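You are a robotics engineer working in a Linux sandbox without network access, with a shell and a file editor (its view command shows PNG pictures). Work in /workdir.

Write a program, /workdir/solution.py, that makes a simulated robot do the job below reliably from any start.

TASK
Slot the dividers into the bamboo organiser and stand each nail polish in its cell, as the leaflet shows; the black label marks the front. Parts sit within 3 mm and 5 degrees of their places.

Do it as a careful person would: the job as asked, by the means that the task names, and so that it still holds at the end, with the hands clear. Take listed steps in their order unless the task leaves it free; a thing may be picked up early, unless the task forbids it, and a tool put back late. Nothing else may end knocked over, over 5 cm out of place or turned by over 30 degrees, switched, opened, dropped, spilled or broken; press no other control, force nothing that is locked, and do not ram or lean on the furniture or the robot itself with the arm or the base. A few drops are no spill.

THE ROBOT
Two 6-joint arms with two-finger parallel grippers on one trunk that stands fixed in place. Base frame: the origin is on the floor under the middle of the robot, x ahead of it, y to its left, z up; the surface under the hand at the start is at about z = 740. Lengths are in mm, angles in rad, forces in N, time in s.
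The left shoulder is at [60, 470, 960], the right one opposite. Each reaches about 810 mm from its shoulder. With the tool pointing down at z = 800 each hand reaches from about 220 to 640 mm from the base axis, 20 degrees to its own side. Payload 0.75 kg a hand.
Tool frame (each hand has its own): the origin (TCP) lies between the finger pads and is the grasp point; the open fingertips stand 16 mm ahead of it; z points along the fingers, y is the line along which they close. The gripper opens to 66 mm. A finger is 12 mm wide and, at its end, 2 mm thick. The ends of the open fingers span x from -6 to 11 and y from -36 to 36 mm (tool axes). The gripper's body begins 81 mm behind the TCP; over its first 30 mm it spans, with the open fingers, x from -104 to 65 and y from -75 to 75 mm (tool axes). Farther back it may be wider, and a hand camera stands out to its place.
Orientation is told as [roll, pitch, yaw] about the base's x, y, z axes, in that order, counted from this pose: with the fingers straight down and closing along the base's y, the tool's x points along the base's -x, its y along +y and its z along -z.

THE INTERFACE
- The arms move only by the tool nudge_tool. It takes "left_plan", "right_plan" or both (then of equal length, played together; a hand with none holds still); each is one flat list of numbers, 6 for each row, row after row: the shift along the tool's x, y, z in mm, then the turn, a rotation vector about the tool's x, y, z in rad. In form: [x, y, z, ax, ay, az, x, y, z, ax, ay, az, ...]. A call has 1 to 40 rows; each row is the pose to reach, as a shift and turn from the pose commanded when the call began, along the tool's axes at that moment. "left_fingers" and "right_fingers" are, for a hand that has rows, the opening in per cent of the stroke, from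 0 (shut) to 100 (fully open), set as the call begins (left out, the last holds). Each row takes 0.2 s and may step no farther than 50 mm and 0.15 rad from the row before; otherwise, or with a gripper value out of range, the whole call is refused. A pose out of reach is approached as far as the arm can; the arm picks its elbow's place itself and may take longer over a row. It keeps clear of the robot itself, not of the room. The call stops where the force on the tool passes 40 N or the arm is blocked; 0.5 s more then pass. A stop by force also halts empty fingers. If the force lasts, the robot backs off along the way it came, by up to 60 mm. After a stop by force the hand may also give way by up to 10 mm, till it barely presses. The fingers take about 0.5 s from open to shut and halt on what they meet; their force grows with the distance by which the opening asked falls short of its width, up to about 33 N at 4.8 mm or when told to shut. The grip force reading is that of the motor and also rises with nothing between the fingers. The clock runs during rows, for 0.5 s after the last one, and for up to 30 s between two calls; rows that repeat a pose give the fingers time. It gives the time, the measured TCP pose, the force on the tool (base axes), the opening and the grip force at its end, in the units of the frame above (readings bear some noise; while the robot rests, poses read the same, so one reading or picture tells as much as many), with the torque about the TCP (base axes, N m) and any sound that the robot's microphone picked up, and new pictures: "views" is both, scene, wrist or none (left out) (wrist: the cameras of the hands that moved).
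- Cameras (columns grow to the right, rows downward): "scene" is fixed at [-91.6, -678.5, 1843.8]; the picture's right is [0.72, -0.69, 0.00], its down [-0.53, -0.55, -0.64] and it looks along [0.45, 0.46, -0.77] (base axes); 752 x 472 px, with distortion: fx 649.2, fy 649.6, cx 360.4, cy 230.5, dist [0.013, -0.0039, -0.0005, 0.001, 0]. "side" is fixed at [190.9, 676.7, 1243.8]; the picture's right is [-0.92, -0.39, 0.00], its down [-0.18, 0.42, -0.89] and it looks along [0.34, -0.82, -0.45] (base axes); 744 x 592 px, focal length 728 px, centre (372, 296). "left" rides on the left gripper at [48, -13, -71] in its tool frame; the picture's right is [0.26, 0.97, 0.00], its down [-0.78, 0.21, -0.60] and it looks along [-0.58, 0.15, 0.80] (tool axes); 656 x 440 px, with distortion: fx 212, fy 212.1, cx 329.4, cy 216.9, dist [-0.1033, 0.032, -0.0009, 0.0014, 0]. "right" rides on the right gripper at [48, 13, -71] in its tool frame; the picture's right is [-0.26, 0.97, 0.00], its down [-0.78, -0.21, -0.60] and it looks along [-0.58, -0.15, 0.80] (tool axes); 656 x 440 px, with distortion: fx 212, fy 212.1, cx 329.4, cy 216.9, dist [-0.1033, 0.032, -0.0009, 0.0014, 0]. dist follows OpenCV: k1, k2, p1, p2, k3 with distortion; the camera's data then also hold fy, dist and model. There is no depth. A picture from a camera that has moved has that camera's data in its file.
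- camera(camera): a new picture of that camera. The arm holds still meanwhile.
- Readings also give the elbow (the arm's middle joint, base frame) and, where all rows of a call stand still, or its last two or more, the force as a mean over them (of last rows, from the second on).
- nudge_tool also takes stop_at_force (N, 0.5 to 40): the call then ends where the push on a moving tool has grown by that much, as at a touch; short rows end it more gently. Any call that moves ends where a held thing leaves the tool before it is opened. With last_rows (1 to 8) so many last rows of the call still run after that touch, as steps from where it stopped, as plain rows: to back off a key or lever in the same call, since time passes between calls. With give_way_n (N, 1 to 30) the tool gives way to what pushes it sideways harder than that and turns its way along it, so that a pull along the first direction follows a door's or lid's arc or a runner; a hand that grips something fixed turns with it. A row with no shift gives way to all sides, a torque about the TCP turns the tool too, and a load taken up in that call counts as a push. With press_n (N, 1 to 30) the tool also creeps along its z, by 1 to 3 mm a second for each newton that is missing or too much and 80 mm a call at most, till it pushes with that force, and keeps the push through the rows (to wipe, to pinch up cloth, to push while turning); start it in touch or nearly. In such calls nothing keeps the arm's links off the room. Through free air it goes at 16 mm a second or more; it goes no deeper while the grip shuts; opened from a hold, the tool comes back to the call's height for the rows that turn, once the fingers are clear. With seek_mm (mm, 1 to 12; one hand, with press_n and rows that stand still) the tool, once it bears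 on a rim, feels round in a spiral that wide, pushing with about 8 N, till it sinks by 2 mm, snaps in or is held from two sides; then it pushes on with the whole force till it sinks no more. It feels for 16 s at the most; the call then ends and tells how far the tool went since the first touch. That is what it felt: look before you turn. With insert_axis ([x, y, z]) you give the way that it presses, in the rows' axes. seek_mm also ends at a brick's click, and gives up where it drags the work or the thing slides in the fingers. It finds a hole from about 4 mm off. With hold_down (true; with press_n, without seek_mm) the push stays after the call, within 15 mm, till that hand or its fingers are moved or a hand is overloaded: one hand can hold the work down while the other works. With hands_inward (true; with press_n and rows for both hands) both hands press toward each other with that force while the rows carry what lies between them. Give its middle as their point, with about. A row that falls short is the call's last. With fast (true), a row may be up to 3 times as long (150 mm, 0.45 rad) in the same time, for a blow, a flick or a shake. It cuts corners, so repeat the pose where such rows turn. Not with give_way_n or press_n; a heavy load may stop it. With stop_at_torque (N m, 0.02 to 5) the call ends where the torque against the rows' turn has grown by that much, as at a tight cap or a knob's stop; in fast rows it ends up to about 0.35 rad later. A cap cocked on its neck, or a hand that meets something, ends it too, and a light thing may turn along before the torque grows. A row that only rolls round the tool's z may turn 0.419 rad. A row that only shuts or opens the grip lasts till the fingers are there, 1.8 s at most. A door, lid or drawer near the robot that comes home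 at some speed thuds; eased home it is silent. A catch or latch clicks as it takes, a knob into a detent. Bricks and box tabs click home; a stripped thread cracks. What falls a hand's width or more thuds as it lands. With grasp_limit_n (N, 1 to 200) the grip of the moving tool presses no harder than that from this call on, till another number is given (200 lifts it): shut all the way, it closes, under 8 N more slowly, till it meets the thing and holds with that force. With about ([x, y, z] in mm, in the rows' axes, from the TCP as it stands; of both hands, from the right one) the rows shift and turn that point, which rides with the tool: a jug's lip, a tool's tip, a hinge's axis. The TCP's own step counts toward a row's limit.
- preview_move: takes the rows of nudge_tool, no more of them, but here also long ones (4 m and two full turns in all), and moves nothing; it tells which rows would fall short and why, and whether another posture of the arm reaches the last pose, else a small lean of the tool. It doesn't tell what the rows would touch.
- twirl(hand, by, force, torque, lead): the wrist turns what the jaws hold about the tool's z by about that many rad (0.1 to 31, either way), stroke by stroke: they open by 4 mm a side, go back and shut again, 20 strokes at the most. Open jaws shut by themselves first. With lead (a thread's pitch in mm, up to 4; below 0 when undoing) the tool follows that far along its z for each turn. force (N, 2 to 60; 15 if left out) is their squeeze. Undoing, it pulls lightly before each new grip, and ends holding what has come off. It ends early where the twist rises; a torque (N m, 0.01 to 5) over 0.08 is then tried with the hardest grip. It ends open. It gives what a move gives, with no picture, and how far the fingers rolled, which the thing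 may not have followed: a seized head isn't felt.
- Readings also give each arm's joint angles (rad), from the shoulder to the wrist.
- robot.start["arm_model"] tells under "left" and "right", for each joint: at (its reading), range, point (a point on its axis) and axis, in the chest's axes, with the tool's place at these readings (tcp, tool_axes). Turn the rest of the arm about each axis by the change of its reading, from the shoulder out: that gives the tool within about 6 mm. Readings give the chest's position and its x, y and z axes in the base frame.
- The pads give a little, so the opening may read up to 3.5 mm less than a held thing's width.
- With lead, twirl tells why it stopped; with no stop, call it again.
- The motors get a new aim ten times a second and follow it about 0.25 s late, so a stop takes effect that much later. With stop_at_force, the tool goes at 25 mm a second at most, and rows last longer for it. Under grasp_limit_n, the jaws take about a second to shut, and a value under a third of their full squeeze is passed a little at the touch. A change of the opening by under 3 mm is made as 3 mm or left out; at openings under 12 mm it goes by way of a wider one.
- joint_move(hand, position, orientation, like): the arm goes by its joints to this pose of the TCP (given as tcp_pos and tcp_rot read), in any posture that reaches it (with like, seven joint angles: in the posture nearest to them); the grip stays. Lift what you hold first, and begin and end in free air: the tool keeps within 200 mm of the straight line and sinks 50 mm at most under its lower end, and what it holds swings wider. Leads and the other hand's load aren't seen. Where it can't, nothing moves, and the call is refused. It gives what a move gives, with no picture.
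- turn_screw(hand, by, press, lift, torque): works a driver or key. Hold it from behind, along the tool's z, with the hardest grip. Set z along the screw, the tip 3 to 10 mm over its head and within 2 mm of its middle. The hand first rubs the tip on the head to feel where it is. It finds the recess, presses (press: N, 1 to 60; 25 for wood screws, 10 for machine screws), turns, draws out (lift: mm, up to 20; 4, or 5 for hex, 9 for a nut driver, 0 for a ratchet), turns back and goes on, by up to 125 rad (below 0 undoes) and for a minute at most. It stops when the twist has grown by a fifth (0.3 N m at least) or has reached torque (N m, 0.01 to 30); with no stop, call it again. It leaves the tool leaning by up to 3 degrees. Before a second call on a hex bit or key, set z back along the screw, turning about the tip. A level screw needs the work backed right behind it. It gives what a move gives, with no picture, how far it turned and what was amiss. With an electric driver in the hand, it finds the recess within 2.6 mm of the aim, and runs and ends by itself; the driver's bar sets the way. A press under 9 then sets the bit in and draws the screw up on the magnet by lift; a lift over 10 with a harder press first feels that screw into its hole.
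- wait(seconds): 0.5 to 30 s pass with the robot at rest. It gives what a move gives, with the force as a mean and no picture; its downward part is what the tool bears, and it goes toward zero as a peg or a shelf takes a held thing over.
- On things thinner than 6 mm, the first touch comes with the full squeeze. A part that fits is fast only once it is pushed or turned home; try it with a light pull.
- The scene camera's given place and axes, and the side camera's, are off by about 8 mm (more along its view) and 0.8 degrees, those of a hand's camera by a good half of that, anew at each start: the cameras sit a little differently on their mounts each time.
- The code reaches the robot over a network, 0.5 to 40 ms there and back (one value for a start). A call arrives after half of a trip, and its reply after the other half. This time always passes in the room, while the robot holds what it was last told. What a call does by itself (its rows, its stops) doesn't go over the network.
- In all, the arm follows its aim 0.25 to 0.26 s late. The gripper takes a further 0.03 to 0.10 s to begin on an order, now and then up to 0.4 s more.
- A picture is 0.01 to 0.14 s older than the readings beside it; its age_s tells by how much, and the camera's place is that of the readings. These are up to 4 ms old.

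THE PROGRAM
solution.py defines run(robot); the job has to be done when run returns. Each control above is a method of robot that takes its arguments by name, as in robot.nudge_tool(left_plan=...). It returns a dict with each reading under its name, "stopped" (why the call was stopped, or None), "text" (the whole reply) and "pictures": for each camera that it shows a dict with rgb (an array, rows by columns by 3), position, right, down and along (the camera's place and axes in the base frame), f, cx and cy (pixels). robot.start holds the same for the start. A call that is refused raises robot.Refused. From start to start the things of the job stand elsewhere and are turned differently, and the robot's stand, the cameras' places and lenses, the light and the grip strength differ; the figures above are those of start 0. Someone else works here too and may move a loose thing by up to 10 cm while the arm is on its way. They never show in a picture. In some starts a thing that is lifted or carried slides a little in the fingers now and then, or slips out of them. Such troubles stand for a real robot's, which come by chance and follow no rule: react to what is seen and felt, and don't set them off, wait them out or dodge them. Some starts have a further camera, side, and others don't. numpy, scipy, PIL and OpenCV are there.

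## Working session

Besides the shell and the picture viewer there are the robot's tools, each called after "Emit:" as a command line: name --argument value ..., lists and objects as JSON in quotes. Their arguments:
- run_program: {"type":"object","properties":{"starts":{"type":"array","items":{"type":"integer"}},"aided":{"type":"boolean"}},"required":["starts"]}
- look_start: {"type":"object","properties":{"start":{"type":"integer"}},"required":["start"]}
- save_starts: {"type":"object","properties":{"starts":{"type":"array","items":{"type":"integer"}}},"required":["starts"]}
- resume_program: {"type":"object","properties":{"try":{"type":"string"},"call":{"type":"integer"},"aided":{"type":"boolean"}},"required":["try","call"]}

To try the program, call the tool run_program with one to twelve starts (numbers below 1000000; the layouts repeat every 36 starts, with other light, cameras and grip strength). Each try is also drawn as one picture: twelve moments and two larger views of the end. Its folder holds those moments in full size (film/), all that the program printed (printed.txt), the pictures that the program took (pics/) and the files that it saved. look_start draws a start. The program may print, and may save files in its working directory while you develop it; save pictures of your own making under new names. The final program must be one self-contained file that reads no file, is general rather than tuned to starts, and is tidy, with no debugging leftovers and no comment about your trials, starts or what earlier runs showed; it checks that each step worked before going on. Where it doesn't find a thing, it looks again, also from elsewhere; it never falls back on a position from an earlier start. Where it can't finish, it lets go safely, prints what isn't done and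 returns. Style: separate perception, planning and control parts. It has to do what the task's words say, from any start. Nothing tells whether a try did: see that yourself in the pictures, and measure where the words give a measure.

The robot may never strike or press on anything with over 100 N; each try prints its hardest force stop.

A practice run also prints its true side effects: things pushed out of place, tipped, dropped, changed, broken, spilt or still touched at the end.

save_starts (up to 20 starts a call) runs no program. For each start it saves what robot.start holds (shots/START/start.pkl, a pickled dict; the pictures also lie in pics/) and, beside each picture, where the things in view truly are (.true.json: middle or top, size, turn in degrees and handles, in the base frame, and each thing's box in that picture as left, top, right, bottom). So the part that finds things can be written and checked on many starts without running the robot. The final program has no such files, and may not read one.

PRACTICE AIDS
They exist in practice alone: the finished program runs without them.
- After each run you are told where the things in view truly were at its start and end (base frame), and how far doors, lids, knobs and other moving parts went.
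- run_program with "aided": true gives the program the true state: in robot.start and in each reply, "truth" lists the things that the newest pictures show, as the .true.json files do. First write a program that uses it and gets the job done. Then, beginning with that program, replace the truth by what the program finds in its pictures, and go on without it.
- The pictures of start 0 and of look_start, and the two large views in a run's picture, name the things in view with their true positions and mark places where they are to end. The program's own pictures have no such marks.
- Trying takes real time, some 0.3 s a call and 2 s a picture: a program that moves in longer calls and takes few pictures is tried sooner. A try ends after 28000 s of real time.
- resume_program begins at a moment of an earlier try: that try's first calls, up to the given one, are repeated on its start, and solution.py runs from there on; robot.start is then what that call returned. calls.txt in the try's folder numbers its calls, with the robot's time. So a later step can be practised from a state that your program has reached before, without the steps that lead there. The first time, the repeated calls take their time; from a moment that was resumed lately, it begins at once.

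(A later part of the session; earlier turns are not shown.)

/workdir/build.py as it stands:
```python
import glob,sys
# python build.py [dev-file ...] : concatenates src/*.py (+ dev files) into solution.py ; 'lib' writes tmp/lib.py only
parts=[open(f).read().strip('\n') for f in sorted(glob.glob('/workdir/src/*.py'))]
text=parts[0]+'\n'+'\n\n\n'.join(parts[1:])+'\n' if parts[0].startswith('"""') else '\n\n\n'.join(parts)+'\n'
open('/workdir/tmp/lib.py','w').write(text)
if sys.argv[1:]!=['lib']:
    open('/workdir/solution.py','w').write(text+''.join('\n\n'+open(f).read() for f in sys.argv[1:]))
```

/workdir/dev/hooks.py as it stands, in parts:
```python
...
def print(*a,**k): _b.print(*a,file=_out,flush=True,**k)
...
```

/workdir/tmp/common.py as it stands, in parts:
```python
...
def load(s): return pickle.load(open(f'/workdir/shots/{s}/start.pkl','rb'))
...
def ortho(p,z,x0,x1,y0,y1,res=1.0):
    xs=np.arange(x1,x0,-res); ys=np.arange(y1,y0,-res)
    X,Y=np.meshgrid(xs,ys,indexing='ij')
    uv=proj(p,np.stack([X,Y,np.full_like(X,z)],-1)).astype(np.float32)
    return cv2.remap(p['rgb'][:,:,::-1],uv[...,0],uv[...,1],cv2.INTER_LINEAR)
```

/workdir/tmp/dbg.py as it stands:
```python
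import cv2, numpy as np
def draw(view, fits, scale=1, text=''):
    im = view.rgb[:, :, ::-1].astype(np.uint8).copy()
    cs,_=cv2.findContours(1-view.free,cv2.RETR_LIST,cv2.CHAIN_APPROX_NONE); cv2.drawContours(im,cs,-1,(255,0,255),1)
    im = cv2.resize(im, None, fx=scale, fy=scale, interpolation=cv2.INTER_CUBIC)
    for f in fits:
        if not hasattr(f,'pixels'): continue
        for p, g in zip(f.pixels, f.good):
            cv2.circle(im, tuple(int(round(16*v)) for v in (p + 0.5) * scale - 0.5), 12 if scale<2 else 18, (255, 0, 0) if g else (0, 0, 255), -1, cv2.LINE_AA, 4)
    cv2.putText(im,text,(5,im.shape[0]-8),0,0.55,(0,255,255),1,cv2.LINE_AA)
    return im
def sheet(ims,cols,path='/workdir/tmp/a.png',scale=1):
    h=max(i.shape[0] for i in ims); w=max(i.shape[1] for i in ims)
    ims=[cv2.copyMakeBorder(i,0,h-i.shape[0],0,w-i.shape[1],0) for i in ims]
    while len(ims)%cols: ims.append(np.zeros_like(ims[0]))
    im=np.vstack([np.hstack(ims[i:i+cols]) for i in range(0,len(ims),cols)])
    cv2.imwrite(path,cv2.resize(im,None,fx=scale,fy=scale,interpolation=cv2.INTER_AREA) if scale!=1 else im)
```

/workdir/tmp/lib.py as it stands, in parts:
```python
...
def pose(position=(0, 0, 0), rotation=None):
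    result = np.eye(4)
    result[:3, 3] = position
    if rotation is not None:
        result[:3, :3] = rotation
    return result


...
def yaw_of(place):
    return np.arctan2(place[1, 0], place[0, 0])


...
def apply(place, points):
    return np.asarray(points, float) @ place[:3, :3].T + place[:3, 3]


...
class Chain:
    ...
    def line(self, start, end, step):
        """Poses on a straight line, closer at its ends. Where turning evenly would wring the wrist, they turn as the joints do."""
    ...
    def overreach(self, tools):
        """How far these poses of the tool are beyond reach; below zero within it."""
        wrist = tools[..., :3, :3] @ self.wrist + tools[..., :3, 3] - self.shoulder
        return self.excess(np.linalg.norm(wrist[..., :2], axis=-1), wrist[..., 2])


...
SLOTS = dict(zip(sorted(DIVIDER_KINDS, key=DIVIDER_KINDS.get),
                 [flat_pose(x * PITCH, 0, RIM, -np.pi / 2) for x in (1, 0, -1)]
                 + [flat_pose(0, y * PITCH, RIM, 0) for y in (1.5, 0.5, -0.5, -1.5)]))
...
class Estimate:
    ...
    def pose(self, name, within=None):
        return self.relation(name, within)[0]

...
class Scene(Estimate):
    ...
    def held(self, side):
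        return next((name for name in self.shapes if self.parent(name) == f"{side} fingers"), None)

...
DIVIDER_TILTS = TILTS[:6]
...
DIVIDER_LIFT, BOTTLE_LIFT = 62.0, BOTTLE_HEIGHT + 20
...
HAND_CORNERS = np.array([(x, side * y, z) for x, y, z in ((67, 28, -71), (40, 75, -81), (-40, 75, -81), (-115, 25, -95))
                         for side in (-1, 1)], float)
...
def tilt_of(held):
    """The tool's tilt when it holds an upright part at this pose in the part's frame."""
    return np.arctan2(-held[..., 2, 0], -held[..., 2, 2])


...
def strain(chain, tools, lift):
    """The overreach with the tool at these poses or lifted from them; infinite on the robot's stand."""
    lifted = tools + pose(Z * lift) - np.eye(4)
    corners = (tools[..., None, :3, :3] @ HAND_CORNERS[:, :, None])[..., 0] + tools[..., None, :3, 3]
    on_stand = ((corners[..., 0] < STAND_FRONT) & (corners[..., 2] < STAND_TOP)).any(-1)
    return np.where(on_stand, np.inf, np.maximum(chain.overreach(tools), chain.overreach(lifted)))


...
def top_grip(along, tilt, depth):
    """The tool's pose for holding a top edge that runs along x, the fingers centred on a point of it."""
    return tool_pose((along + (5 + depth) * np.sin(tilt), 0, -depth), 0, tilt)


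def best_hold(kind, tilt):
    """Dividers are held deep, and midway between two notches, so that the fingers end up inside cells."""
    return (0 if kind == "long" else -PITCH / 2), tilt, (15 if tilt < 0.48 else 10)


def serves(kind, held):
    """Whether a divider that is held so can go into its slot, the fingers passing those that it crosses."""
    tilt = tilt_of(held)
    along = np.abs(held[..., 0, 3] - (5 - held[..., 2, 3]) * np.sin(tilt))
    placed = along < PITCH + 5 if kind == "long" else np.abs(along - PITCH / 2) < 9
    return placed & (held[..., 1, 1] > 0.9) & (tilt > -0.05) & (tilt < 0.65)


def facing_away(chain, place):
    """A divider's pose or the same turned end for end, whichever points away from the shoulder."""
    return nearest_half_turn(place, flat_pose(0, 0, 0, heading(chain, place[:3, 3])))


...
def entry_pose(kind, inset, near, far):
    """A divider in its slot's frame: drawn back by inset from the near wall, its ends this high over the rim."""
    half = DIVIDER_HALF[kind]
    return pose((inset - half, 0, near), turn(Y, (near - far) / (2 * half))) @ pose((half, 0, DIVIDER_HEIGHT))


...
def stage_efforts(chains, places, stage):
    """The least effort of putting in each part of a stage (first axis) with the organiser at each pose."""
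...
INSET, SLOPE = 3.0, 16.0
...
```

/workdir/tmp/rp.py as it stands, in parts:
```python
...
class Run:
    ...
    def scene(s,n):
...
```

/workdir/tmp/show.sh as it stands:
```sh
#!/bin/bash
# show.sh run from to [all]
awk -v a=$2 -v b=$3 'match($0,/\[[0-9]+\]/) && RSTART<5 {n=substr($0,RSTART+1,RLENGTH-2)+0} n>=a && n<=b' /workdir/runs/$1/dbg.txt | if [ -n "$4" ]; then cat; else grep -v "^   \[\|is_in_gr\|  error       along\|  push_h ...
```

Emit:
run_program --starts '[3]' --aided true

```text
start 3: the program ran to its end; ended at 284 s after 144 calls; force stops 0; side effects: none; picture: runs/034_start3/film.png
truly, at the start (base frame, mm): long divider middle [562.0, 332.0, 765.0], turned -1.0 degrees; long divider middle [561.0, 266.0, 765.0], turned -1.0 degrees; long divider middle [560.0, 200.0, 765.0], turned -1.0 degrees; short divider middle [562.0, 365.0, 765.0], turned -1.0 degrees; short divider middle [561.0, 299.0, 765.0], turned -1.0 degrees; short divider middle [560.0, 233.0, 765.0], turned -1.0 degrees; short divider middle [559.0, 167.0, 765.0], turned -1.0 degrees; nail polish bottle middle [592.0, -337.0, 784.0], turned -90.0 degrees; nail polish bottle middle [528.0, -263.0, 784.0], turned -90.0 degrees; nail polish bottle middle [464.0, -337.0, 784.0], turned -90.0 degrees; nail polish bottle middle [656.0, -263.0, 784.0], turned -90.0 degrees; nail polish bottle middle [464.0, -263.0, 784.0], turned -90.0 degrees; nail polish bottle middle [528.0, -337.0, 784.0], turned -90.0 degrees; nail polish bottle middle [592.0, -263.0, 784.0], turned -90.0 degrees
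truly, at the end (base frame, mm): long divider middle [562.0, 332.0, 765.0], turned -1.0 degrees; long divider middle [561.0, 265.0, 765.0], turned -1.0 degrees; long divider middle [590.0, -37.0, 766.0], turned -91.0 degrees; short divider middle [562.0, 365.0, 765.0], turned -1.0 degrees; short divider middle [561.0, 299.0, 765.0], turned -1.0 degrees; short divider middle [560.0, 233.0, 765.0], turned -1.0 degrees; short divider middle [559.0, 167.0, 765.0], turned -1.0 degrees; nail polish bottle middle [592.0, -337.0, 784.0], turned -90.0 degrees; nail polish bottle middle [528.0, -263.0, 784.0], turned -90.0 degrees; nail polish bottle middle [464.0, -337.0, 784.0], turned -90.0 degrees; nail polish bottle middle [656.0, -263.0, 784.0], turned -90.0 degrees; nail polish bottle middle [464.0, -263.0, 784.0], turned -90.0 degrees; nail polish bottle middle [528.0, -337.0, 784.0], turned -90.0 degrees; nail polish bottle middle [592.0, -263.0, 784.0], turned -90.0 degrees; white tray middle [560.0, -300.0, 745.0], turned -90.0 degrees; divider tray middle [561.0, 266.0, 749.0], turned -91.0 degrees
[35] INJECTED DROP
[38] TROUBLE long divider 2 slipped out of the fingers
[59] TROUBLE long divider 2 is not in the fingers
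[88] TROUBLE long divider 2 cannot be brought to its place as it is held
calls 144 looks 55 real 230 cpu 29
```

```bash
cd /workdir && tmp/show.sh 034_start3 25 150 | cut -c1-200; ls runs/034_start3 | head -80 | tr '\n' ' '
```

```text
[25] t=45 take divider 2
      grip divider 2 [561. 205. 784.] z-axis [0. 0. 1.] x-axis [ 1.   -0.01 -0.  ] open 19 width 5 crowd 5 held [  3.  -0. -15.] tilt 10
[33] t=64 hover divider 2
[35] INJECTED DROP
[38] TROUBLE long divider 2 slipped out of the fingers
[39] t=79 seek divider 2
      suspect [349. 327. 767.] z-axis [0.5  0.86 0.12] x-axis [ 0.84 -0.51  0.18]
[51] t=101 take divider 2
      grip divider 2 [350. 326. 769.] z-axis [0.49 0.86 0.12] x-axis [ 0.84 -0.51  0.18] open 38 width 5 crowd 0 held [  2.  -7. -12.] tilt 10
[59] TROUBLE long divider 2 is not in the fingers
[61] t=123 seek divider 2
      suspect [344. 314. 746.] z-axis [ 0.54  0.84 -0.07] x-axis [ 0.84 -0.54  0.04]
[73] t=148 take divider 2
      grip divider 2 [345. 314. 748.] z-axis [0.54 0.84 0.02] x-axis [ 0.84 -0.54  0.04] open 56 width 40 crowd 0 held [  4. -12. -20.] tilt 82
[81] t=165 hover divider 2
[81] t=165 set_down left
      rest [356. 130. 787.] z-axis [ 0.17  0.99 -0.  ] x-axis [ 0.99 -0.17 -0.  ]
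[88] TROUBLE long divider 2 cannot be brought to its place as it is held
[88] t=179 take divider 2
      grip divider 2 [356. 130. 787.] z-axis [ 0.17  0.99 -0.  ] x-axis [ 0.99 -0.17 -0.  ] open 38 width 5 crowd 0 held [ -0.  -6. -13.] tilt 0
[97] t=195 hover divider 2
      hover       along 1.0 side [-0.9 -0.9] up [14.9 28. ] F [16.5, -23.4, -0.6]
      hover       along 3.2 side [-1.9 -1.2] up [22.8 39. ] F [11.7, -18.4, -1.7]
      enter_near_groove along 4.0 side [-1.5 -3. ] up [-12.3   5.9] F [16.8, -29.5, -2.3]
      enter_far_groove along 4.0 side [-1.5 -3. ] up [-12.3   5.9] F [16.8, -29.5, -2.3]
      enter_far_groove along 3.4 side [-1.8 -5.7] up [-12.    6.7] F [15.3, -28.7, -3.2]
      enter_far_groove along 1.5 side [-0.4  6.2] up [-17.4   0.1] F [-15.0, 26.5, 1.1]
      enter_far_groove along 1.5 side [-0.4  6.2] up [-17.4   0.1] F [-15.0, 26.5, 1.1]
      enter_far_groove along -0.0 side [-0.7 -1. ] up [-18.9  -5. ] F [-13.2, 22.3, 0.5]
[118] t=232 push_home divider 2
      error divider 2 0.2 [-0.3  0.4  0.1]
[123] t=239 inspect ['divider 2']
      error divider 2 -0.2 [-0.1  0.1 -0.2]
[129] t=254 withdraw
[129] t=254 slide
calls 144 looks 55 real 230 cpu 29
calls.txt d004.jpg d005.jpg d007.jpg d008.jpg d010.jpg d011.jpg d013.jpg d014.jpg d016.jpg d017.jpg d024.jpg d025.jpg d027.jpg d029.jpg d041.jpg d043.jpg d045.jpg d047.jpg d049.jpg d051.jpg d053.jpg d055.jpg d063.jpg d065.jpg d067.jpg d069.jpg d071.jpg d073.jpg d075.jpg d077.jpg d083.jpg d084.jpg d090.jpg d092.jpg d100.jpg d101.jpg d104.jpg d105.jpg d110.jpg d111.jpg d114.jpg d115.jpg d117.jpg d118.jpg d122.jpg d123.jpg d125.jpg d127.jpg d129.jpg d131.jpg d132.jpg d134.jpg d135.jpg d142.jpg d143.jpg dbg.txt film film.png log.pkl pics printed.txt solution.py 
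```

```bash
cd /workdir && echo '{}' > dev/opts.json && python build.py dev/hooks.py && mkdir -p tmp/src_034 && cp src/* tmp/src_034/; df -h /workdir | tail -1
```

```text
/dev/vda        252G  5.9G   76G   8% /
```

Emit:
run_program --starts '[108,109,110,113,121,138]'

```text
start 108: the program ran to its end; ended at 791 s after 448 calls; force stops 0; side effects: none; picture: runs/035_start108/film.png
truly, at the start (base frame, mm): long divider middle [565.0, 236.0, 765.0], turned 0.0 degrees; long divider middle [565.0, 170.0, 765.0], turned 0.0 degrees; long divider middle [565.0, 104.0, 765.0], turned 0.0 degrees; short divider middle [565.0, 269.0, 765.0], turned 0.0 degrees; short divider middle [565.0, 203.0, 765.0], turned 0.0 degrees; short divider middle [565.0, 137.0, 765.0], turned 0.0 degrees; short divider middle [565.0, 71.0, 765.0], turned 0.0 degrees; nail polish bottle middle [592.0, -437.0, 784.0], turned -90.0 degrees; nail polish bottle middle [528.0, -363.0, 784.0], turned -90.0 degrees; nail polish bottle middle [464.0, -437.0, 784.0], turned -90.0 degrees; nail polish bottle middle [656.0, -363.0, 784.0], turned -90.0 degrees; nail polish bottle middle [464.0, -363.0, 784.0], turned -90.0 degrees; nail polish bottle middle [528.0, -437.0, 784.0], turned -90.0 degrees; nail polish bottle middle [592.0, -363.0, 784.0], turned -90.0 degrees; divider tray middle [565.0, 170.0, 749.0], turned -90.0 degrees; bamboo organiser middle [540.0, -140.0, 763.0], turned -90.0 degrees
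truly, at the end (base frame, mm): long divider middle [485.0, -139.0, 766.0], turned -89.0 degrees; long divider middle [536.0, -138.0, 766.0], turned -89.0 degrees; long divider middle [587.0, -137.0, 766.0], turned -89.0 degrees; short divider middle [537.0, -215.0, 766.0], turned 1.0 degrees; short divider middle [536.0, -164.0, 766.0], turned 1.0 degrees; short divider middle [535.0, -112.0, 766.0], turned 1.0 degrees; short divider middle [535.0, -62.0, 766.0], turned 1.0 degrees; nail polish bottle middle [611.0, -37.0, 785.0], turned -89.0 degrees; nail polish bottle middle [610.0, -86.0, 785.0], turned -89.0 degrees; nail polish bottle middle [612.0, -138.0, 785.0], turned -89.0 degrees; nail polish bottle middle [613.0, -188.0, 785.0], turned -89.0 degrees; nail polish bottle middle [613.0, -240.0, 785.0], turned -89.0 degrees; nail polish bottle middle [510.0, -89.0, 785.0], turned -89.0 degrees; nail polish bottle middle [511.0, -190.0, 785.0], turned -89.0 degrees; white tray middle [560.0, -400.0, 745.0], turned -90.0 degrees; divider tray middle [565.0, 172.0, 749.0], turned -90.0 degrees
calls 448 looks 164 real 792 cpu 69

start 109: the program ran to its end; ended at 729 s after 392 calls; force stops 0; side effects: none; picture: runs/035_start109/film.png
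truly, at the start (base frame, mm): long divider middle [606.0, 297.0, 765.0], turned -3.0 degrees; long divider middle [603.0, 231.0, 765.0], turned -3.0 degrees; long divider middle [600.0, 165.0, 765.0], turned -3.0 degrees; short divider middle [608.0, 330.0, 765.0], turned -3.0 degrees; short divider middle [605.0, 264.0, 765.0], turned -3.0 degrees; short divider middle [601.0, 198.0, 765.0], turned -3.0 degrees; short divider middle [598.0, 133.0, 765.0], turned -3.0 degrees; nail polish bottle middle [642.0, -387.0, 784.0], turned -90.0 degrees; nail polish bottle middle [578.0, -313.0, 784.0], turned -90.0 degrees; nail polish bottle middle [514.0, -387.0, 784.0], turned -90.0 degrees; nail polish bottle middle [706.0, -313.0, 784.0], turned -90.0 degrees; nail polish bottle middle [514.0, -313.0, 784.0], turned -90.0 degrees; nail polish bottle middle [578.0, -387.0, 784.0], turned -90.0 degrees; nail polish bottle middle [642.0, -313.0, 784.0], turned -90.0 degrees; divider tray middle [603.0, 231.0, 749.0], turned -93.0 degrees; bamboo organiser middle [590.0, -90.0, 763.0], turned -90.0 degrees
truly, at the end (base frame, mm): long divider middle [535.0, -88.0, 766.0], turned -89.0 degrees; long divider middle [586.0, -88.0, 766.0], turned -89.0 degrees; long divider middle [637.0, -88.0, 766.0], turned -89.0 degrees; short divider middle [587.0, -164.0, 766.0], turned 1.0 degrees; short divider middle [586.0, -113.0, 766.0], turned 1.0 degrees; short divider middle [586.0, -62.0, 766.0], turned 1.0 degrees; short divider middle [585.0, -11.0, 766.0], turned 1.0 degrees; nail polish bottle middle [661.0, 14.0, 785.0], turned -89.0 degrees; nail polish bottle middle [662.0, -36.0, 785.0], turned -89.0 degrees; nail polish bottle middle [662.0, -88.0, 785.0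], turned -90.0 degrees; nail polish bottle middle [662.0, -139.0, 785.0], turned -90.0 degrees; nail polish bottle middle [664.0, -189.0, 785.0], turned -90.0 degrees; nail polish bottle middle [561.0, -38.0, 785.0], turned -89.0 degrees; nail polish bottle middle [561.0, -139.0, 785.0], turned -90.0 degrees; white tray middle [610.0, -350.0, 745.0], turned -90.0 degrees; divider tray middle [603.0, 232.0, 749.0], turned -93.0 degrees
calls 392 looks 140 real 719 cpu 58

start 110: the program ran to its end; ended at 882 s after 494 calls; force stops 0; side effects: none; picture: runs/035_start110/film.png
truly, at the start (base frame, mm): long divider middle [605.0, 421.0, 765.0], turned -2.0 degrees; long divider middle [603.0, 355.0, 765.0], turned -2.0 degrees; long divider middle [601.0, 289.0, 765.0], turned -2.0 degrees; short divider middle [606.0, 454.0, 765.0], turned -2.0 degrees; short divider middle [604.0, 388.0, 765.0], turned -2.0 degrees; short divider middle [602.0, 322.0, 765.0], turned -2.0 degrees; short divider middle [600.0, 256.0, 765.0], turned -2.0 degrees; nail polish bottle middle [642.0, -237.0, 784.0], turned -90.0 degrees; nail polish bottle middle [578.0, -163.0, 784.0], turned -90.0 degrees; nail polish bottle middle [514.0, -237.0, 784.0], turned -90.0 degrees; nail polish bottle middle [706.0, -163.0, 784.0], turned -90.0 degrees; nail polish bottle middle [514.0, -163.0, 784.0], turned -90.0 degrees; nail polish bottle middle [578.0, -237.0, 784.0], turned -90.0 degrees; nail polish bottle middle [642.0, -163.0, 784.0], turned -90.0 degrees; bamboo organiser middle [590.0, 60.0, 763.0], turned -90.0 degrees; white tray middle [610.0, -200.0, 745.0], turned -90.0 degrees
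truly, at the end (base frame, mm): long divider middle [534.0, 63.0, 766.0], turned -90.0 degrees; long divider middle [585.0, 63.0, 766.0], turned -90.0 degrees; long divider middle [636.0, 63.0, 766.0], turned -90.0 degrees; short divider middle [586.0, -14.0, 766.0], turned 0.0 degrees; short divider middle [586.0, 38.0, 766.0], turned 0.0 degrees; short divider middle [585.0, 88.0, 766.0], turned 0.0 degrees; short divider middle [585.0, 139.0, 766.0], turned 0.0 degrees; nail polish bottle middle [659.0, 164.0, 785.0], turned -89.0 degrees; nail polish bottle middle [662.0, 113.0, 785.0], turned -91.0 degrees; nail polish bottle middle [661.0, 63.0, 785.0], turned -91.0 degrees; nail polish bottle middle [660.0, 13.0, 785.0], turned -89.0 degrees; nail polish bottle middle [661.0, -40.0, 785.0], turned -90.0 degrees; nail polish bottle middle [559.0, 114.0, 785.0], turned -91.0 degrees; nail polish bottle middle [559.0, 12.0, 785.0], turned -91.0 degrees; divider tray middle [603.0, 355.0, 749.0], turned -92.0 degrees; white tray middle [610.0, -200.0, 745.0], turned -90.0 degrees
[100] TROUBLE long divider 6 cannot be brought to its place as it is held
[112] TROUBLE long divider 6 is not seen in the fingers
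[120] TROUBLE long divider 6 cannot be brought to its place as it is held
[132] TROUBLE long divider 6 is not seen in the fingers
[140] TROUBLE long divider 6 cannot be brought to its place as it is held
[324] TROUBLE the red bottle is not in the middle of its cell
[351] TROUBLE the red bottle is not in the middle of its cell
calls 494 looks 171 real 847 cpu 70

start 113: the program ran to its end; ended at 699 s after 396 calls; force stops 0; side effects: none; picture: runs/035_start113/film.png
truly, at the start (base frame, mm): long divider middle [557.0, 290.0, 765.0], turned -5.0 degrees; long divider middle [551.0, 224.0, 765.0], turned -5.0 degrees; long divider middle [546.0, 158.0, 765.0], turned -5.0 degrees; short divider middle [559.0, 323.0, 765.0], turned -5.0 degrees; short divider middle [554.0, 257.0, 765.0], turned -5.0 degrees; short divider middle [549.0, 191.0, 765.0], turned -5.0 degrees; short divider middle [544.0, 125.0, 765.0], turned -5.0 degrees; nail polish bottle middle [592.0, -387.0, 784.0], turned -90.0 degrees; nail polish bottle middle [528.0, -313.0, 784.0], turned -90.0 degrees; nail polish bottle middle [464.0, -387.0, 784.0], turned -90.0 degrees; nail polish bottle middle [656.0, -313.0, 784.0], turned -90.0 degrees; nail polish bottle middle [464.0, -313.0, 784.0], turned -90.0 degrees; nail polish bottle middle [528.0, -387.0, 784.0], turned -90.0 degrees; nail polish bottle middle [592.0, -313.0, 784.0], turned -90.0 degrees; bamboo organiser middle [540.0, -90.0, 763.0], turned -90.0 degrees; white tray middle [560.0, -350.0, 745.0], turned -90.0 degrees
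truly, at the end (base frame, mm): long divider middle [484.0, -90.0, 766.0], turned -90.0 degrees; long divider middle [535.0, -90.0, 766.0], turned -90.0 degrees; long divider middle [586.0, -89.0, 766.0], turned -90.0 degrees; short divider middle [535.0, -165.0, 766.0], turned 0.0 degrees; short divider middle [534.0, -115.0, 766.0], turned 0.0 degrees; short divider middle [534.0, -64.0, 766.0], turned 0.0 degrees; short divider middle [534.0, -13.0, 766.0], turned 0.0 degrees; nail polish bottle middle [610.0, 12.0, 785.0], turned -89.0 degrees; nail polish bottle middle [611.0, -38.0, 785.0], turned -89.0 degrees; nail polish bottle middle [612.0, -90.0, 785.0], turned -89.0 degrees; nail polish bottle middle [611.0, -140.0, 785.0], turned -89.0 degrees; nail polish bottle middle [611.0, -192.0, 785.0], turned -89.0 degrees; nail polish bottle middle [509.0, -39.0, 785.0], turned -89.0 degrees; nail polish bottle middle [508.0, -141.0, 785.0], turned -89.0 degrees; white tray middle [560.0, -350.0, 745.0], turned -90.0 degrees; divider tray middle [552.0, 225.0, 749.0], turned -95.0 degrees
calls 396 looks 136 real 694 cpu 55

start 121: the program ran to its end; ended at 732 s after 417 calls; force stops 0; side effects: none; picture: runs/035_start121/film.png
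truly, at the start (base frame, mm): long divider middle [603.0, 319.0, 765.0], turned 1.0 degrees; long divider middle [603.0, 253.0, 765.0], turned 1.0 degrees; long divider middle [604.0, 187.0, 765.0], turned 1.0 degrees; short divider middle [602.0, 352.0, 765.0], turned 1.0 degrees; short divider middle [603.0, 286.0, 765.0], turned 1.0 degrees; short divider middle [604.0, 220.0, 765.0], turned 1.0 degrees; short divider middle [604.0, 154.0, 765.0], turned 1.0 degrees; nail polish bottle middle [642.0, -337.0, 784.0], turned -90.0 degrees; nail polish bottle middle [578.0, -263.0, 784.0], turned -90.0 degrees; nail polish bottle middle [514.0, -337.0, 784.0], turned -90.0 degrees; nail polish bottle middle [706.0, -263.0, 784.0], turned -90.0 degrees; nail polish bottle middle [514.0, -263.0, 784.0], turned -90.0 degrees; nail polish bottle middle [578.0, -337.0, 784.0], turned -90.0 degrees; nail polish bottle middle [642.0, -263.0, 784.0], turned -90.0 degrees
truly, at the end (base frame, mm): long divider middle [533.0, -39.0, 766.0], turned -89.0 degrees; long divider middle [584.0, -39.0, 766.0], turned -89.0 degrees; long divider middle [635.0, -38.0, 766.0], turned -89.0 degrees; short divider middle [585.0, -115.0, 766.0], turned 1.0 degrees; short divider middle [584.0, -64.0, 766.0], turned 1.0 degrees; short divider middle [584.0, -13.0, 766.0], turned 1.0 degrees; short divider middle [583.0, 38.0, 766.0], turned 1.0 degrees; nail polish bottle middle [660.0, 63.0, 785.0], turned -90.0 degrees; nail polish bottle middle [659.0, 13.0, 785.0], turned -90.0 degrees; nail polish bottle middle [660.0, -38.0, 785.0], turned -90.0 degrees; nail polish bottle middle [660.0, -89.0, 785.0], turned -89.0 degrees; nail polish bottle middle [662.0, -140.0, 785.0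], turned -90.0 degrees; nail polish bottle middle [558.0, 13.0, 785.0], turned -90.0 degrees; nail polish bottle middle [559.0, -90.0, 785.0], turned -90.0 degrees; white tray middle [610.0, -300.0, 745.0], turned -90.0 degrees; divider tray middle [603.0, 253.0, 749.0], turned -89.0 degrees
[256] TROUBLE the red bottle is not in the middle of its cell
calls 417 looks 146 real 710 cpu 58

start 138: the program ran to its end; ended at 700 s after 397 calls; force stops 0; side effects: none; picture: runs/035_start138/film.png
truly, at the start (base frame, mm): long divider middle [567.0, 423.0, 765.0], turned -5.0 degrees; long divider middle [562.0, 357.0, 765.0], turned -5.0 degrees; long divider middle [556.0, 292.0, 765.0], turned -5.0 degrees; short divider middle [570.0, 456.0, 765.0], turned -5.0 degrees; short divider middle [564.0, 390.0, 765.0], turned -5.0 degrees; short divider middle [559.0, 325.0, 765.0], turned -5.0 degrees; short divider middle [553.0, 259.0, 765.0], turned -5.0 degrees; nail polish bottle middle [592.0, -237.0, 784.0], turned -90.0 degrees; nail polish bottle middle [528.0, -163.0, 784.0], turned -90.0 degrees; nail polish bottle middle [464.0, -237.0, 784.0], turned -90.0 degrees; nail polish bottle middle [656.0, -163.0, 784.0], turned -90.0 degrees; nail polish bottle middle [464.0, -163.0, 784.0], turned -90.0 degrees; nail polish bottle middle [528.0, -237.0, 784.0], turned -90.0 degrees; nail polish bottle middle [592.0, -163.0, 784.0], turned -90.0 degrees; bamboo organiser middle [540.0, 60.0, 763.0], turned -90.0 degrees; white tray middle [560.0, -200.0, 745.0], turned -90.0 degrees
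truly, at the end (base frame, mm): long divider middle [484.0, 60.0, 766.0], turned -90.0 degrees; long divider middle [535.0, 60.0, 766.0], turned -90.0 degrees; long divider middle [586.0, 61.0, 766.0], turned -89.0 degrees; short divider middle [536.0, -17.0, 766.0], turned 0.0 degrees; short divider middle [536.0, 35.0, 766.0], turned 0.0 degrees; short divider middle [535.0, 86.0, 766.0], turned 0.0 degrees; short divider middle [535.0, 136.0, 766.0], turned 0.0 degrees; nail polish bottle middle [610.0, 161.0, 785.0], turned -90.0 degrees; nail polish bottle middle [611.0, 111.0, 785.0], turned -89.0 degrees; nail polish bottle middle [610.0, 60.0, 785.0], turned -89.0 degrees; nail polish bottle middle [612.0, 10.0, 785.0], turned -89.0 degrees; nail polish bottle middle [611.0, -41.0, 785.0], turned -89.0 degrees; nail polish bottle middle [510.0, 111.0, 785.0], turned -89.0 degrees; nail polish bottle middle [509.0, 9.0, 785.0], turned -89.0 degrees; divider tray middle [562.0, 358.0, 749.0], turned -95.0 degrees; white tray middle [560.0, -200.0, 745.0], turned -90.0 degrees
calls 397 looks 138 real 683 cpu 55
```

```bash
cd /workdir && cat tmp/t18.py; tmp/show.sh 035_start110 88 165 all | cut -c1-200
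```

```text
# true final offsets of the bottles (aided runs)
import pickle,glob,sys,numpy as np
sys.path.insert(0,'/workdir/tmp')
from lib import *
np.set_printoptions(precision=1,suppress=True,linewidth=200)
for name in sys.argv[1:]:
  for d in sorted(glob.glob('/workdir/runs/%s*'%name)):
    L=pickle.load(open(d+'/log.pkl','rb'))['log']; T=L[-1][2].get('truth')
    if not T: continue
    o=[t for t in T if 'organiser' in t['name']]
    if not o: continue
    O=flat_pose(*o[0]['centre'][:2],740,np.radians(o[0]['yaw']+90))
    B=apply(inverse(O),[t['centre'] for t in T if 'bottle' in t['name']])
    e=np.array([min((b-apply(c,Z*39) for b in B),key=np.linalg.norm) for c in CELLS.values()])
    print(d[14:],np.linalg.norm(e,axis=1),'mean',e.mean(0)); print('    ',[l.split(None,1)[1].strip() for l in open(d+'/dbg.txt') if l.startswith('      do ')])
   [89] left : rack 0.91/760 s1.2 div6 0.93/258 s0.3 
[93] t=175 hover divider 6
[93] t=175 set_down left
      rest [385. 525. 780.] z-axis [-0.  0.  1.] x-axis [0.2  0.98 0.  ]
   [95] right: orgr 0.00/0 s-1.0 
   [96] left : orgr 0.00/0 s-1.0 
   [95] right: rack 0.00/0 s-1.0 
   [96] left : rack 0.00/0 s-1.0 
   [95] right: div6 0.00/0 s-1.0 
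   [96] left : div6 0.75/110 s0.1 
[100] TROUBLE long divider 6 cannot be brought to its place as it is held
      is_in_grooves along -523.6 side [158.1 103. ] up [-47.6 -47.8] F [-2.2, 0.6, -8.3]
[101] t=194 take divider 6
      grip divider 6 [385. 525. 780.] z-axis [-0.  0.  1.] x-axis [0.2  0.98 0.  ] open 19 width 5 crowd 0 held [  3.  -0. -15.] tilt 10
   [103] left : div6 0.70/152 s2.9 
   [105] left : div6 0.66/245 s1.3 
[109] t=211 hover divider 6
[109] t=211 set_down left
      rest [385. 525. 780.] z-axis [-0.  0.  1.] x-axis [0.2  0.98 0.  ]
   [111] right: orgr 0.00/0 s-1.0 
   [112] left : orgr 0.00/0 s-1.0 
   [111] right: rack 0.00/0 s-1.0 
   [112] left : rack 0.00/0 s-1.0 
   [111] right: div6 0.00/0 s-1.0 
   [112] left : div6 0.46/123 s1.1 
   [111] right: div6 0.00/0 s-1.0 
   [112] left : div6 0.48/123 s0.6 
   [111] right: div6 0.00/0 s-1.0 
   [112] left : div6 0.46/123 s0.7 
[112] TROUBLE long divider 6 is not seen in the fingers
[113] t=223 hover divider 6
[113] t=223 set_down left
      rest [385. 525. 780.] z-axis [-0.  0.  1.] x-axis [0.2  0.98 0.  ]
   [115] right: orgr 0.00/0 s-1.0 
   [116] left : orgr 0.00/0 s-1.0 
   [115] right: rack 0.00/0 s-1.0 
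   [116] left : rack 0.00/0 s-1.0 
   [115] right: div6 0.00/0 s-1.0 
   [116] left : div6 0.70/124 s0.7 
[120] TROUBLE long divider 6 cannot be brought to its place as it is held
      is_in_grooves along -523.5 side [158.1 103. ] up [-47.7 -47.9] F [-2.3, -1.3, -8.4]
[121] t=236 take divider 6
      grip divider 6 [385. 525. 780.] z-axis [-0.  0.  1.] x-axis [0.2  0.98 0.  ] open 19 width 5 crowd 0 held [  3.  -0. -15.] tilt 10
   [123] left : div6 0.86/156 s3.2 
   [125] left : div6 0.64/243 s1.9 
[129] t=253 hover divider 6
[129] t=253 set_down left
      rest [385. 525. 780.] z-axis [-0.  0.  1.] x-axis [0.2  0.98 0.  ]
   [131] right: orgr 0.00/0 s-1.0 
   [132] left : orgr 0.00/0 s-1.0 
   [131] right: rack 0.00/0 s-1.0 
   [132] left : rack 0.00/0 s-1.0 
   [131] right: div6 0.00/0 s-1.0 
   [132] left : div6 0.36/124 s1.2 
   [131] right: div6 0.00/0 s-1.0 
   [132] left : div6 0.35/125 s0.9 
   [131] right: div6 0.00/0 s-1.0 
   [132] left : div6 0.39/116 s1.0 
[132] TROUBLE long divider 6 is not seen in the fingers
[133] t=264 hover divider 6
[133] t=264 set_down left
      rest [385. 525. 780.] z-axis [-0.  0.  1.] x-axis [0.2  0.98 0.  ]
   [135] right: orgr 0.00/0 s-1.0 
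   [136] left : orgr 0.00/0 s-1.0 
   [135] right: rack 0.00/0 s-1.0 
   [136] left : rack 0.00/0 s-1.0 
   [135] right: div6 0.00/0 s-1.0 
   [136] left : div6 0.70/125 s0.6 
[140] TROUBLE long divider 6 cannot be brought to its place as it is held
      is_in_grooves along -523.4 side [158.1 102.9] up [-47.9 -48. ] F [-0.7, 1.5, -8.6]
[141] t=277 take divider 6
      grip divider 6 [385. 525. 780.] z-axis [-0.  0.  1.] x-axis [0.2  0.98 0.  ] open 19 width 5 crowd 0 held [  3.  -0. -15.] tilt 10
   [143] left : div6 0.91/153 s3.3 
      grip divider 6 [385. 520. 793.] z-axis [0.01 0.03 1.  ] x-axis [ 0.2   0.98 -0.03] open 19 width 5 crowd 0 held [  3.   0. -15.] tilt 10
   [145] left : div6 0.60/202 s1.0 
   [147] left : div6 0.65/254 s2.1 
[151] t=296 hover divider 6
   [155] right: orgr 0.79/532 s1.1 
   [156] left : orgr 0.86/813 s0.6 
   [155] right: div6 0.76/189 s2.0 
   [156] left : div6 0.97/126 s1.5 
      hover       along 6.5 side [-1.8 -2.9] up [ 9.6 28.1] F [1.8, -4.1, 4.0]
   [159] right: orgr 0.81/586 s0.7 
   [160] left : orgr 0.87/829 s0.6 
   [159] right: div6 0.80/182 s0.6 
   [160] left : div6 0.97/127 s1.0 
      hover       along 3.1 side [2.3 3. ] up [24.8 41.2] F [2.0, -1.6, 4.1]
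   [165] right: orgr 0.83/560 s0.6 
   [165] right: div6 0.73/177 s0.7 
```

View /workdir/runs/035_start110/film.png

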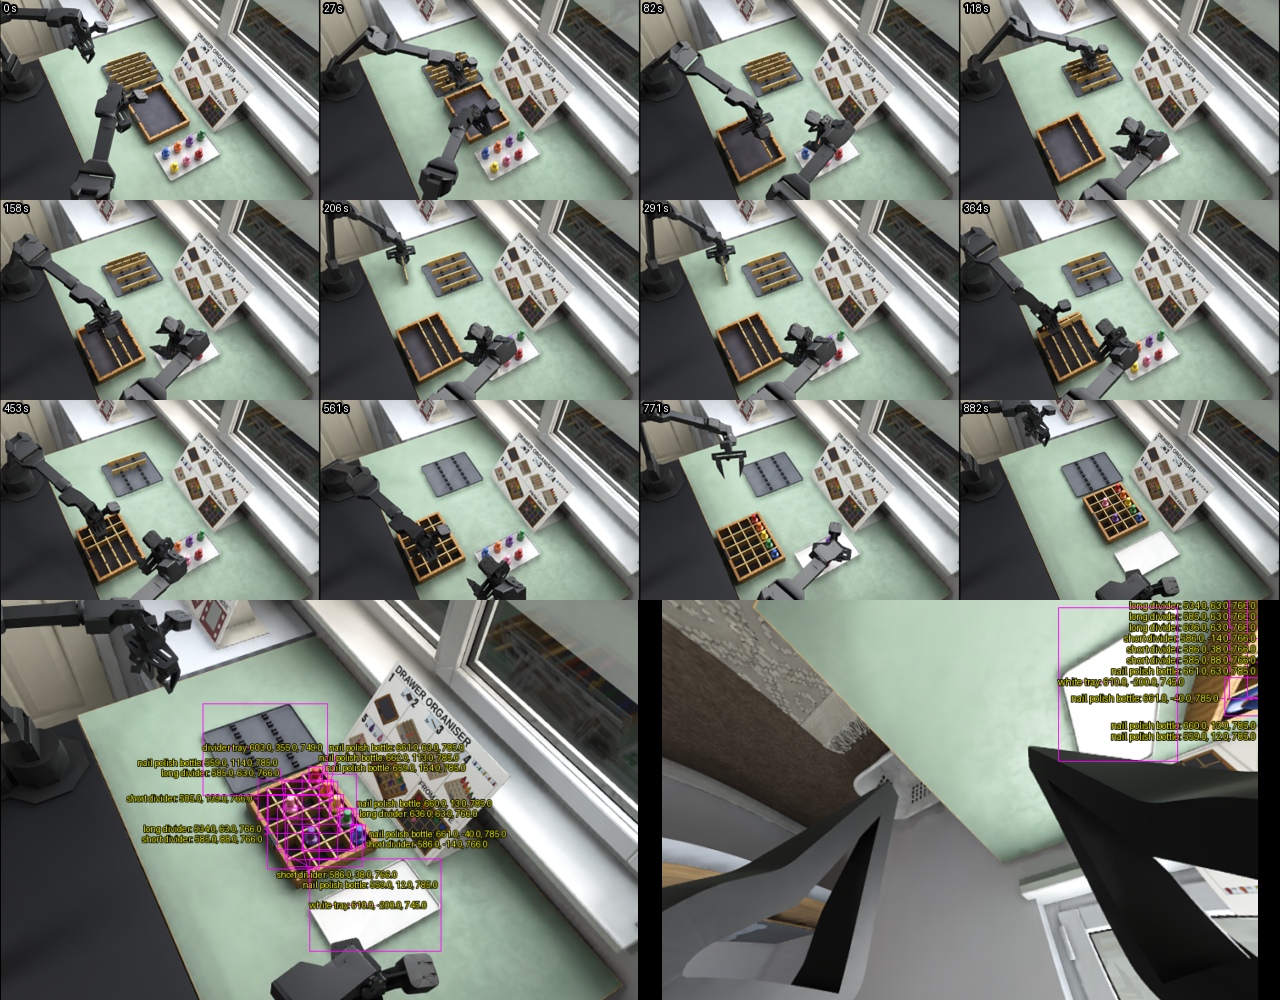

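```bash
cd /workdir && cat tmp/rp.py; tmp/show.sh 035_start110 0 93 | cut -c1-200; cat > tmp/t50.py <<'E'
from rp import *
R=Run('035_start110')
for n in (89,96,105,125,147,156):
    sc,v=R.scene(n); ch=sc.chains['left']; O=sc.pose('organiser'); name='divider 6'
    slot=facing_away(ch,O@SLOTS[name])
    print(n,O[:3,3].round(),np.degrees(yaw_of(O)).round(1),stage_efforts(sc.chains,O,'long').round(1))
    print('   planned',[float(strain(ch,slot@top_grip(*best_hold('long',t)),DIVIDER_LIFT).round(0)) for t in DIVIDER_TILTS])
    if sc.held('left'):
        h=sc.pose('left tool',name); print('   held',h[:3,3].round(1),np.degrees(tilt_of(h)).round(1),serves('long',h))
        for spot in ((INSET,0,SLOPE),(0,-40,-40)):
            t=slot@entry_pose('long',*spot)@h; print('   ',strain(ch,t,0),ch.overreach(t).round(),apply(t,HAND_CORNERS)[:,[0,2]].round().tolist())
E
cd tmp && python t50.py
```

```text
# replay helper: restores the scene at a look of a run
import sys, pickle, json, glob, copy
sys.path.insert(0,'/workdir/tmp')
from lib import *
import lib
from dbg import *
np.set_printoptions(precision=2,suppress=True,linewidth=200)
class Run:
    def __init__(s,name):
        s.dir=sorted(glob.glob('/workdir/runs/%s*'%name))[0]; s.d=pickle.load(open(s.dir+'/log.pkl','rb'))
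        s.looks={l[0]:l for l in s.d['looks']}; s.order=[l[0] for l in s.d['looks']]
        s.files=sorted((f for f in glob.glob(s.dir+'/pics/*.png') if not f.split('/')[-1].startswith('000')),key=lambda f:int(f.split('/')[-1].split('_')[0]))
    def pic(s,f):
        p=json.load(open(f[:-4]+'.json')); p['rgb']=cv2.imread(f)[:,:,::-1].copy(); return p
    def start(s):
        st=dict(s.d['start']); st['pictures']={f.split('_')[-1][:-4]:s.pic(f) for f in sorted(glob.glob(s.dir+'/pics/000_*.png'))}; return st
    def picture(s,n): return s.pic(s.files[s.order.index(n)])
    def truth(s,n): return s.d['log'][n-1][2].get('truth')
    def scene(s,n):
        sc=Scene(s.start()); _,cam,frames,cov,angles,opening,shapes=s.looks[n][:7]
        sc.frames={}
        for k,(v,t) in frames.items():
            f=object.__new__(getattr(lib,t)); f.__dict__.update(v)
            if t=='ArmFrame': f.chain=sc.chains[k.split()[0]]
            sc.frames[k]=f
        sc.covariance=cov.astype(float); sc.angles=dict(angles); sc.opening=dict(opening)
        sc.shapes={k:(ORGANISER if k=='organiser' else BottleShape(k) if k in CELLS else DIVIDERS[DIVIDER_KINDS[k]]) for k in shapes}
        sc.lost=set(s.looks[n][7]) if len(s.looks[n])>7 else set()
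        return sc,sc.view(s.picture(n),cam)
OPT {}
[2] t=2 survey
[2] t=2 search
[14] t=20 slide
[29] t=48 take divider 2
      grip divider 2 [599. 287. 786.] z-axis [-0.  0.  1.] x-axis [ 1.   -0.04  0.  ] open 19 width 5 crowd 5 held [  3.  -0. -15.] tilt 10
[37] t=67 hover divider 2
      hover       along 4.0 side [-0.9 -2.2] up [21.2 40.8] F [3.1, -5.5, 4.7]
      enter_near_groove along 0.4 side [-0.  -1.5] up [-9.8  9. ] F [12.0, -19.0, -4.3]
      enter_far_groove along 0.4 side [-0.  -1.5] up [-9.8  9. ] F [12.0, -19.0, -4.3]
      enter_far_groove along 0.3 side [-0.7 -0.1] up [-9.8  5. ] F [-11.3, 14.2, 0.5]
      enter_far_groove along 0.2 side [-0.9 -0.3] up [-9.5 -6.1] F [-8.7, 10.9, 0.5]
[51] t=94 push_home divider 2
      error divider 2 0.2 [-0.3  0.2  0. ]
[57] t=104 take divider 4
      grip divider 4 [602. 353. 787.] z-axis [-0.  0.  1.] x-axis [ 1.   -0.04  0.  ] open 19 width 5 crowd 5 held [  3.  -0. -15.] tilt 10
[65] t=120 hover divider 4
      hover       along 3.8 side [1.  0.8] up [20.1 38.4] F [3.9, -3.9, 4.4]
      enter_near_groove along 0.7 side [ 1.3 -0.2] up [-8.7 10.8] F [6.6, -14.5, -2.8]
      enter_far_groove along 0.7 side [ 1.3 -0.2] up [-8.7 10.8] F [6.6, -14.5, -2.8]
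      enter_far_groove along 0.5 side [ 0.6 -2.2] up [-8.8  5.3] F [-7.4, 11.8, 1.6]
      enter_far_groove along 0.3 side [0.2 1. ] up [-11.3  -7. ] F [-5.3, 7.7, 1.6]
[79] t=148 push_home divider 4
      error divider 4 0.3 [0.5 0.2 0.2]
[85] t=158 take divider 6
      grip divider 6 [604. 419. 787.] z-axis [-0.  0.  1.] x-axis [ 1.   -0.04  0.  ] open 19 width 5 crowd 5 held [  3.  -0. -15.] tilt 10
[93] t=175 hover divider 6
[93] t=175 set_down left
      rest [385. 525. 780.] z-axis [-0.  0.  1.] x-axis [0.2  0.98 0.  ]
89 [311.  -3. 742.] 0.6 [10. 10. 10.]
   planned [-103.0, inf, inf, inf, inf, inf]
96 [311.  -3. 742.] 0.6 [10. 10. 10.]
   planned [-103.0, inf, inf, inf, inf, inf]
   held [  4.1  -0.1 -16.5] 10.3 True
    -122.4246673113069 -122.0 [[231.0, 872.0], [287.0, 873.0], [184.0, 888.0], [334.0, 889.0], [185.0, 908.0], [335.0, 908.0], [235.0, 940.0], [285.0, 940.0]]
    inf -103.0 [[231.0, 829.0], [287.0, 829.0], [184.0, 844.0], [334.0, 844.0], [185.0, 858.0], [335.0, 859.0], [235.0, 886.0], [285.0, 886.0]]
105 [311.  -3. 742.] 0.6 [10. 10. 10.]
   planned [-103.0, inf, inf, inf, inf, inf]
125 [311.  -3. 742.] 0.6 [10. 10. 10.]
   planned [-104.0, inf, inf, inf, inf, inf]
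147 [311.  -3. 743.] 0.6 [10. 10. 10.]
   planned [-104.0, inf, inf, inf, inf, inf]
156 [311.  -2. 742.] 0.6 [10. 10. 10.]
   planned [-104.0, inf, inf, inf, inf, inf]
   held [  3.8  -0.1 -15.3] 10.1 True
    -122.18804673981361 -122.0 [[231.0, 874.0], [287.0, 874.0], [184.0, 890.0], [334.0, 891.0], [185.0, 909.0], [335.0, 910.0], [235.0, 941.0], [285.0, 941.0]]
    -103.7433613735017 -104.0 [[231.0, 831.0], [287.0, 831.0], [184.0, 845.0], [334.0, 846.0], [185.0, 859.0], [335.0, 860.0], [236.0, 887.0], [286.0, 887.0]]
```

```bash
cd /workdir && ls runs/035_start110/film; grep -o '"name": "[^"]*"' shots/2/pics/*scene*.true.json | sort | uniq -c
```

```text
00_0s.png
01_27s.png
02_82s.png
03_118s.png
04_158s.png
05_206s.png
06_291s.png
07_364s.png
08_453s.png
09_561s.png
10_771s.png
11_882s.png
      1 "name": "bamboo organiser"
      1 "name": "divider tray"
      3 "name": "long divider"
      7 "name": "nail polish bottle"
      4 "name": "short divider"
```

```bash
cd /workdir && cat tmp/common.py; cat tmp/mont.py
```

```text
import pickle, cv2, numpy as np, json, glob
def load(s): return pickle.load(open(f'/workdir/shots/{s}/start.pkl','rb'))
def truth(s):
    th={}
    for f in glob.glob(f'/workdir/shots/{s}/pics/*.true.json'):
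        for t in json.load(open(f))['things']:
            th[(t['name'],tuple(t['centre']))]=t
    return list(th.values())
def proj(p,X):
    X=np.asarray(X,float)
    R=np.array([p['right'],p['down'],p['along']])
    c=(X-np.array(p['position']))@R.T
    x=c[...,0]/c[...,2]; y=c[...,1]/c[...,2]
    k=p.get('dist',np.zeros(5)); r2=x*x+y*y
    a=1+k[0]*r2+k[1]*r2**2+k[4]*r2**3
    xd=x*a+2*k[2]*x*y+k[3]*(r2+2*x*x); yd=y*a+k[2]*(r2+2*y*y)+2*k[3]*x*y
    return np.stack([p['f']*xd+p['cx'],p.get('fy',p['f'])*yd+p['cy']],-1)
def ortho(p,z,x0,x1,y0,y1,res=1.0):
    xs=np.arange(x1,x0,-res); ys=np.arange(y1,y0,-res)
    X,Y=np.meshgrid(xs,ys,indexing='ij')
    uv=proj(p,np.stack([X,Y,np.full_like(X,z)],-1)).astype(np.float32)
    return cv2.remap(p['rgb'][:,:,::-1],uv[...,0],uv[...,1],cv2.INTER_LINEAR)
import sys, cv2, numpy as np, os
# usage: mont.py cols scale files...
cols=int(sys.argv[1]); sc=float(sys.argv[2]); fs=sys.argv[3:]
ims=[]
for f in fs:
    im=cv2.imread(f); im=cv2.resize(im,None,fx=sc,fy=sc,interpolation=cv2.INTER_CUBIC if sc>1 else cv2.INTER_AREA)
    cv2.putText(im,os.path.basename(f)[:-4],(5,18),0,0.6,(0,0,255),2); ims.append(im)
h=max(i.shape[0] for i in ims); w=max(i.shape[1] for i in ims)
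ims=[cv2.copyMakeBorder(i,0,h-i.shape[0],0,w-i.shape[1],0) for i in ims]
while len(ims)%cols: ims.append(np.zeros_like(ims[0]))
cv2.imwrite('/workdir/tmp/a.png',np.vstack([np.hstack(ims[i:i+cols]) for i in range(0,len(ims),cols)]))
```

```bash
cd /workdir/tmp && cat > t51.py <<'E'
from common import *
ims=[]
for s in (2,30,35,15,11,0,9,1,3,13,5,20):
    p=load(s)['pictures']['scene']
    im=ortho(p,740,100,900,-900,1000,4.5).copy()
    for y in range(-800,1000,100):
        c=int((1000-y)/4.5); cv2.line(im,(c,0),(c,6 if y%500 else 178),(0,0,255),1)
    cv2.putText(im,str(s),(4,20),0,0.6,(0,255,255),2); ims.append(im)
cv2.imwrite('a.png',np.vstack([np.hstack(ims[i:i+3]) for i in range(0,12,3)]))
E
python t51.py
```

```text
(no output)
```

View /workdir/tmp/a.png

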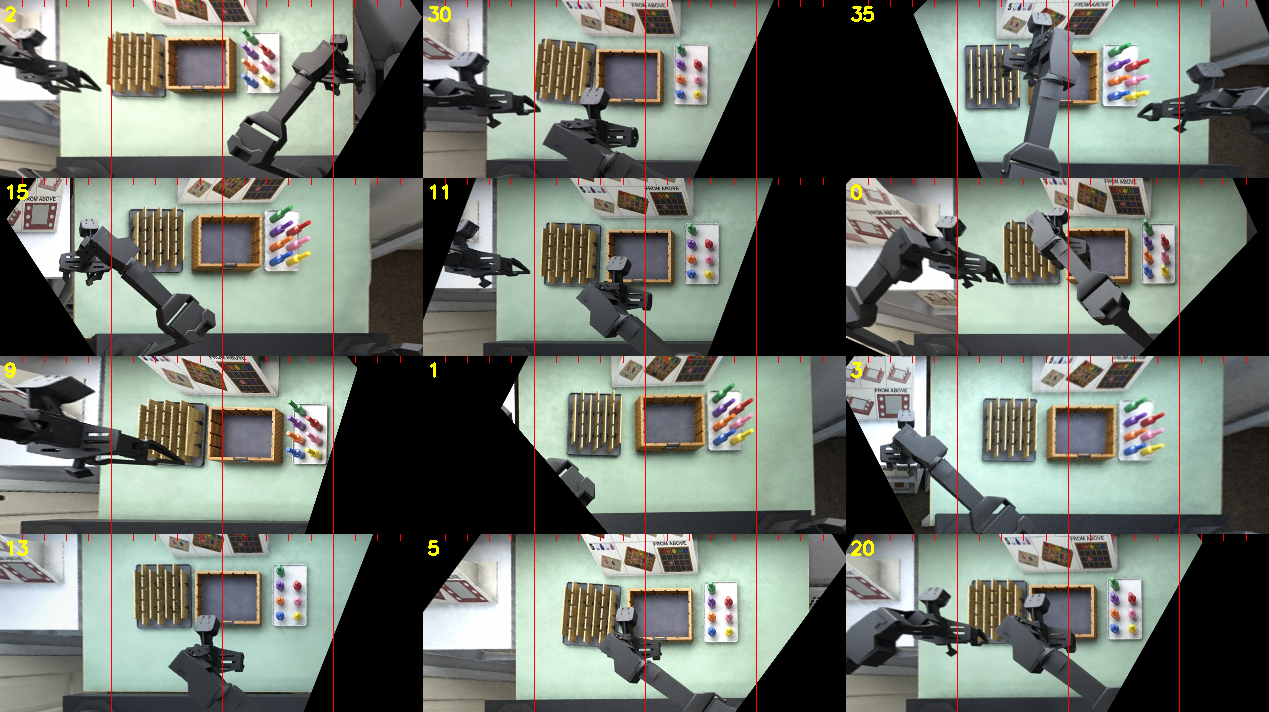

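```bash
cd /workdir && python tmp/mont.py 2 0.7 runs/035_start110/d112.jpg runs/035_start110/d116.jpg runs/035_start110/d132.jpg runs/035_start110/d125.jpg
```

```text
(no output)
```

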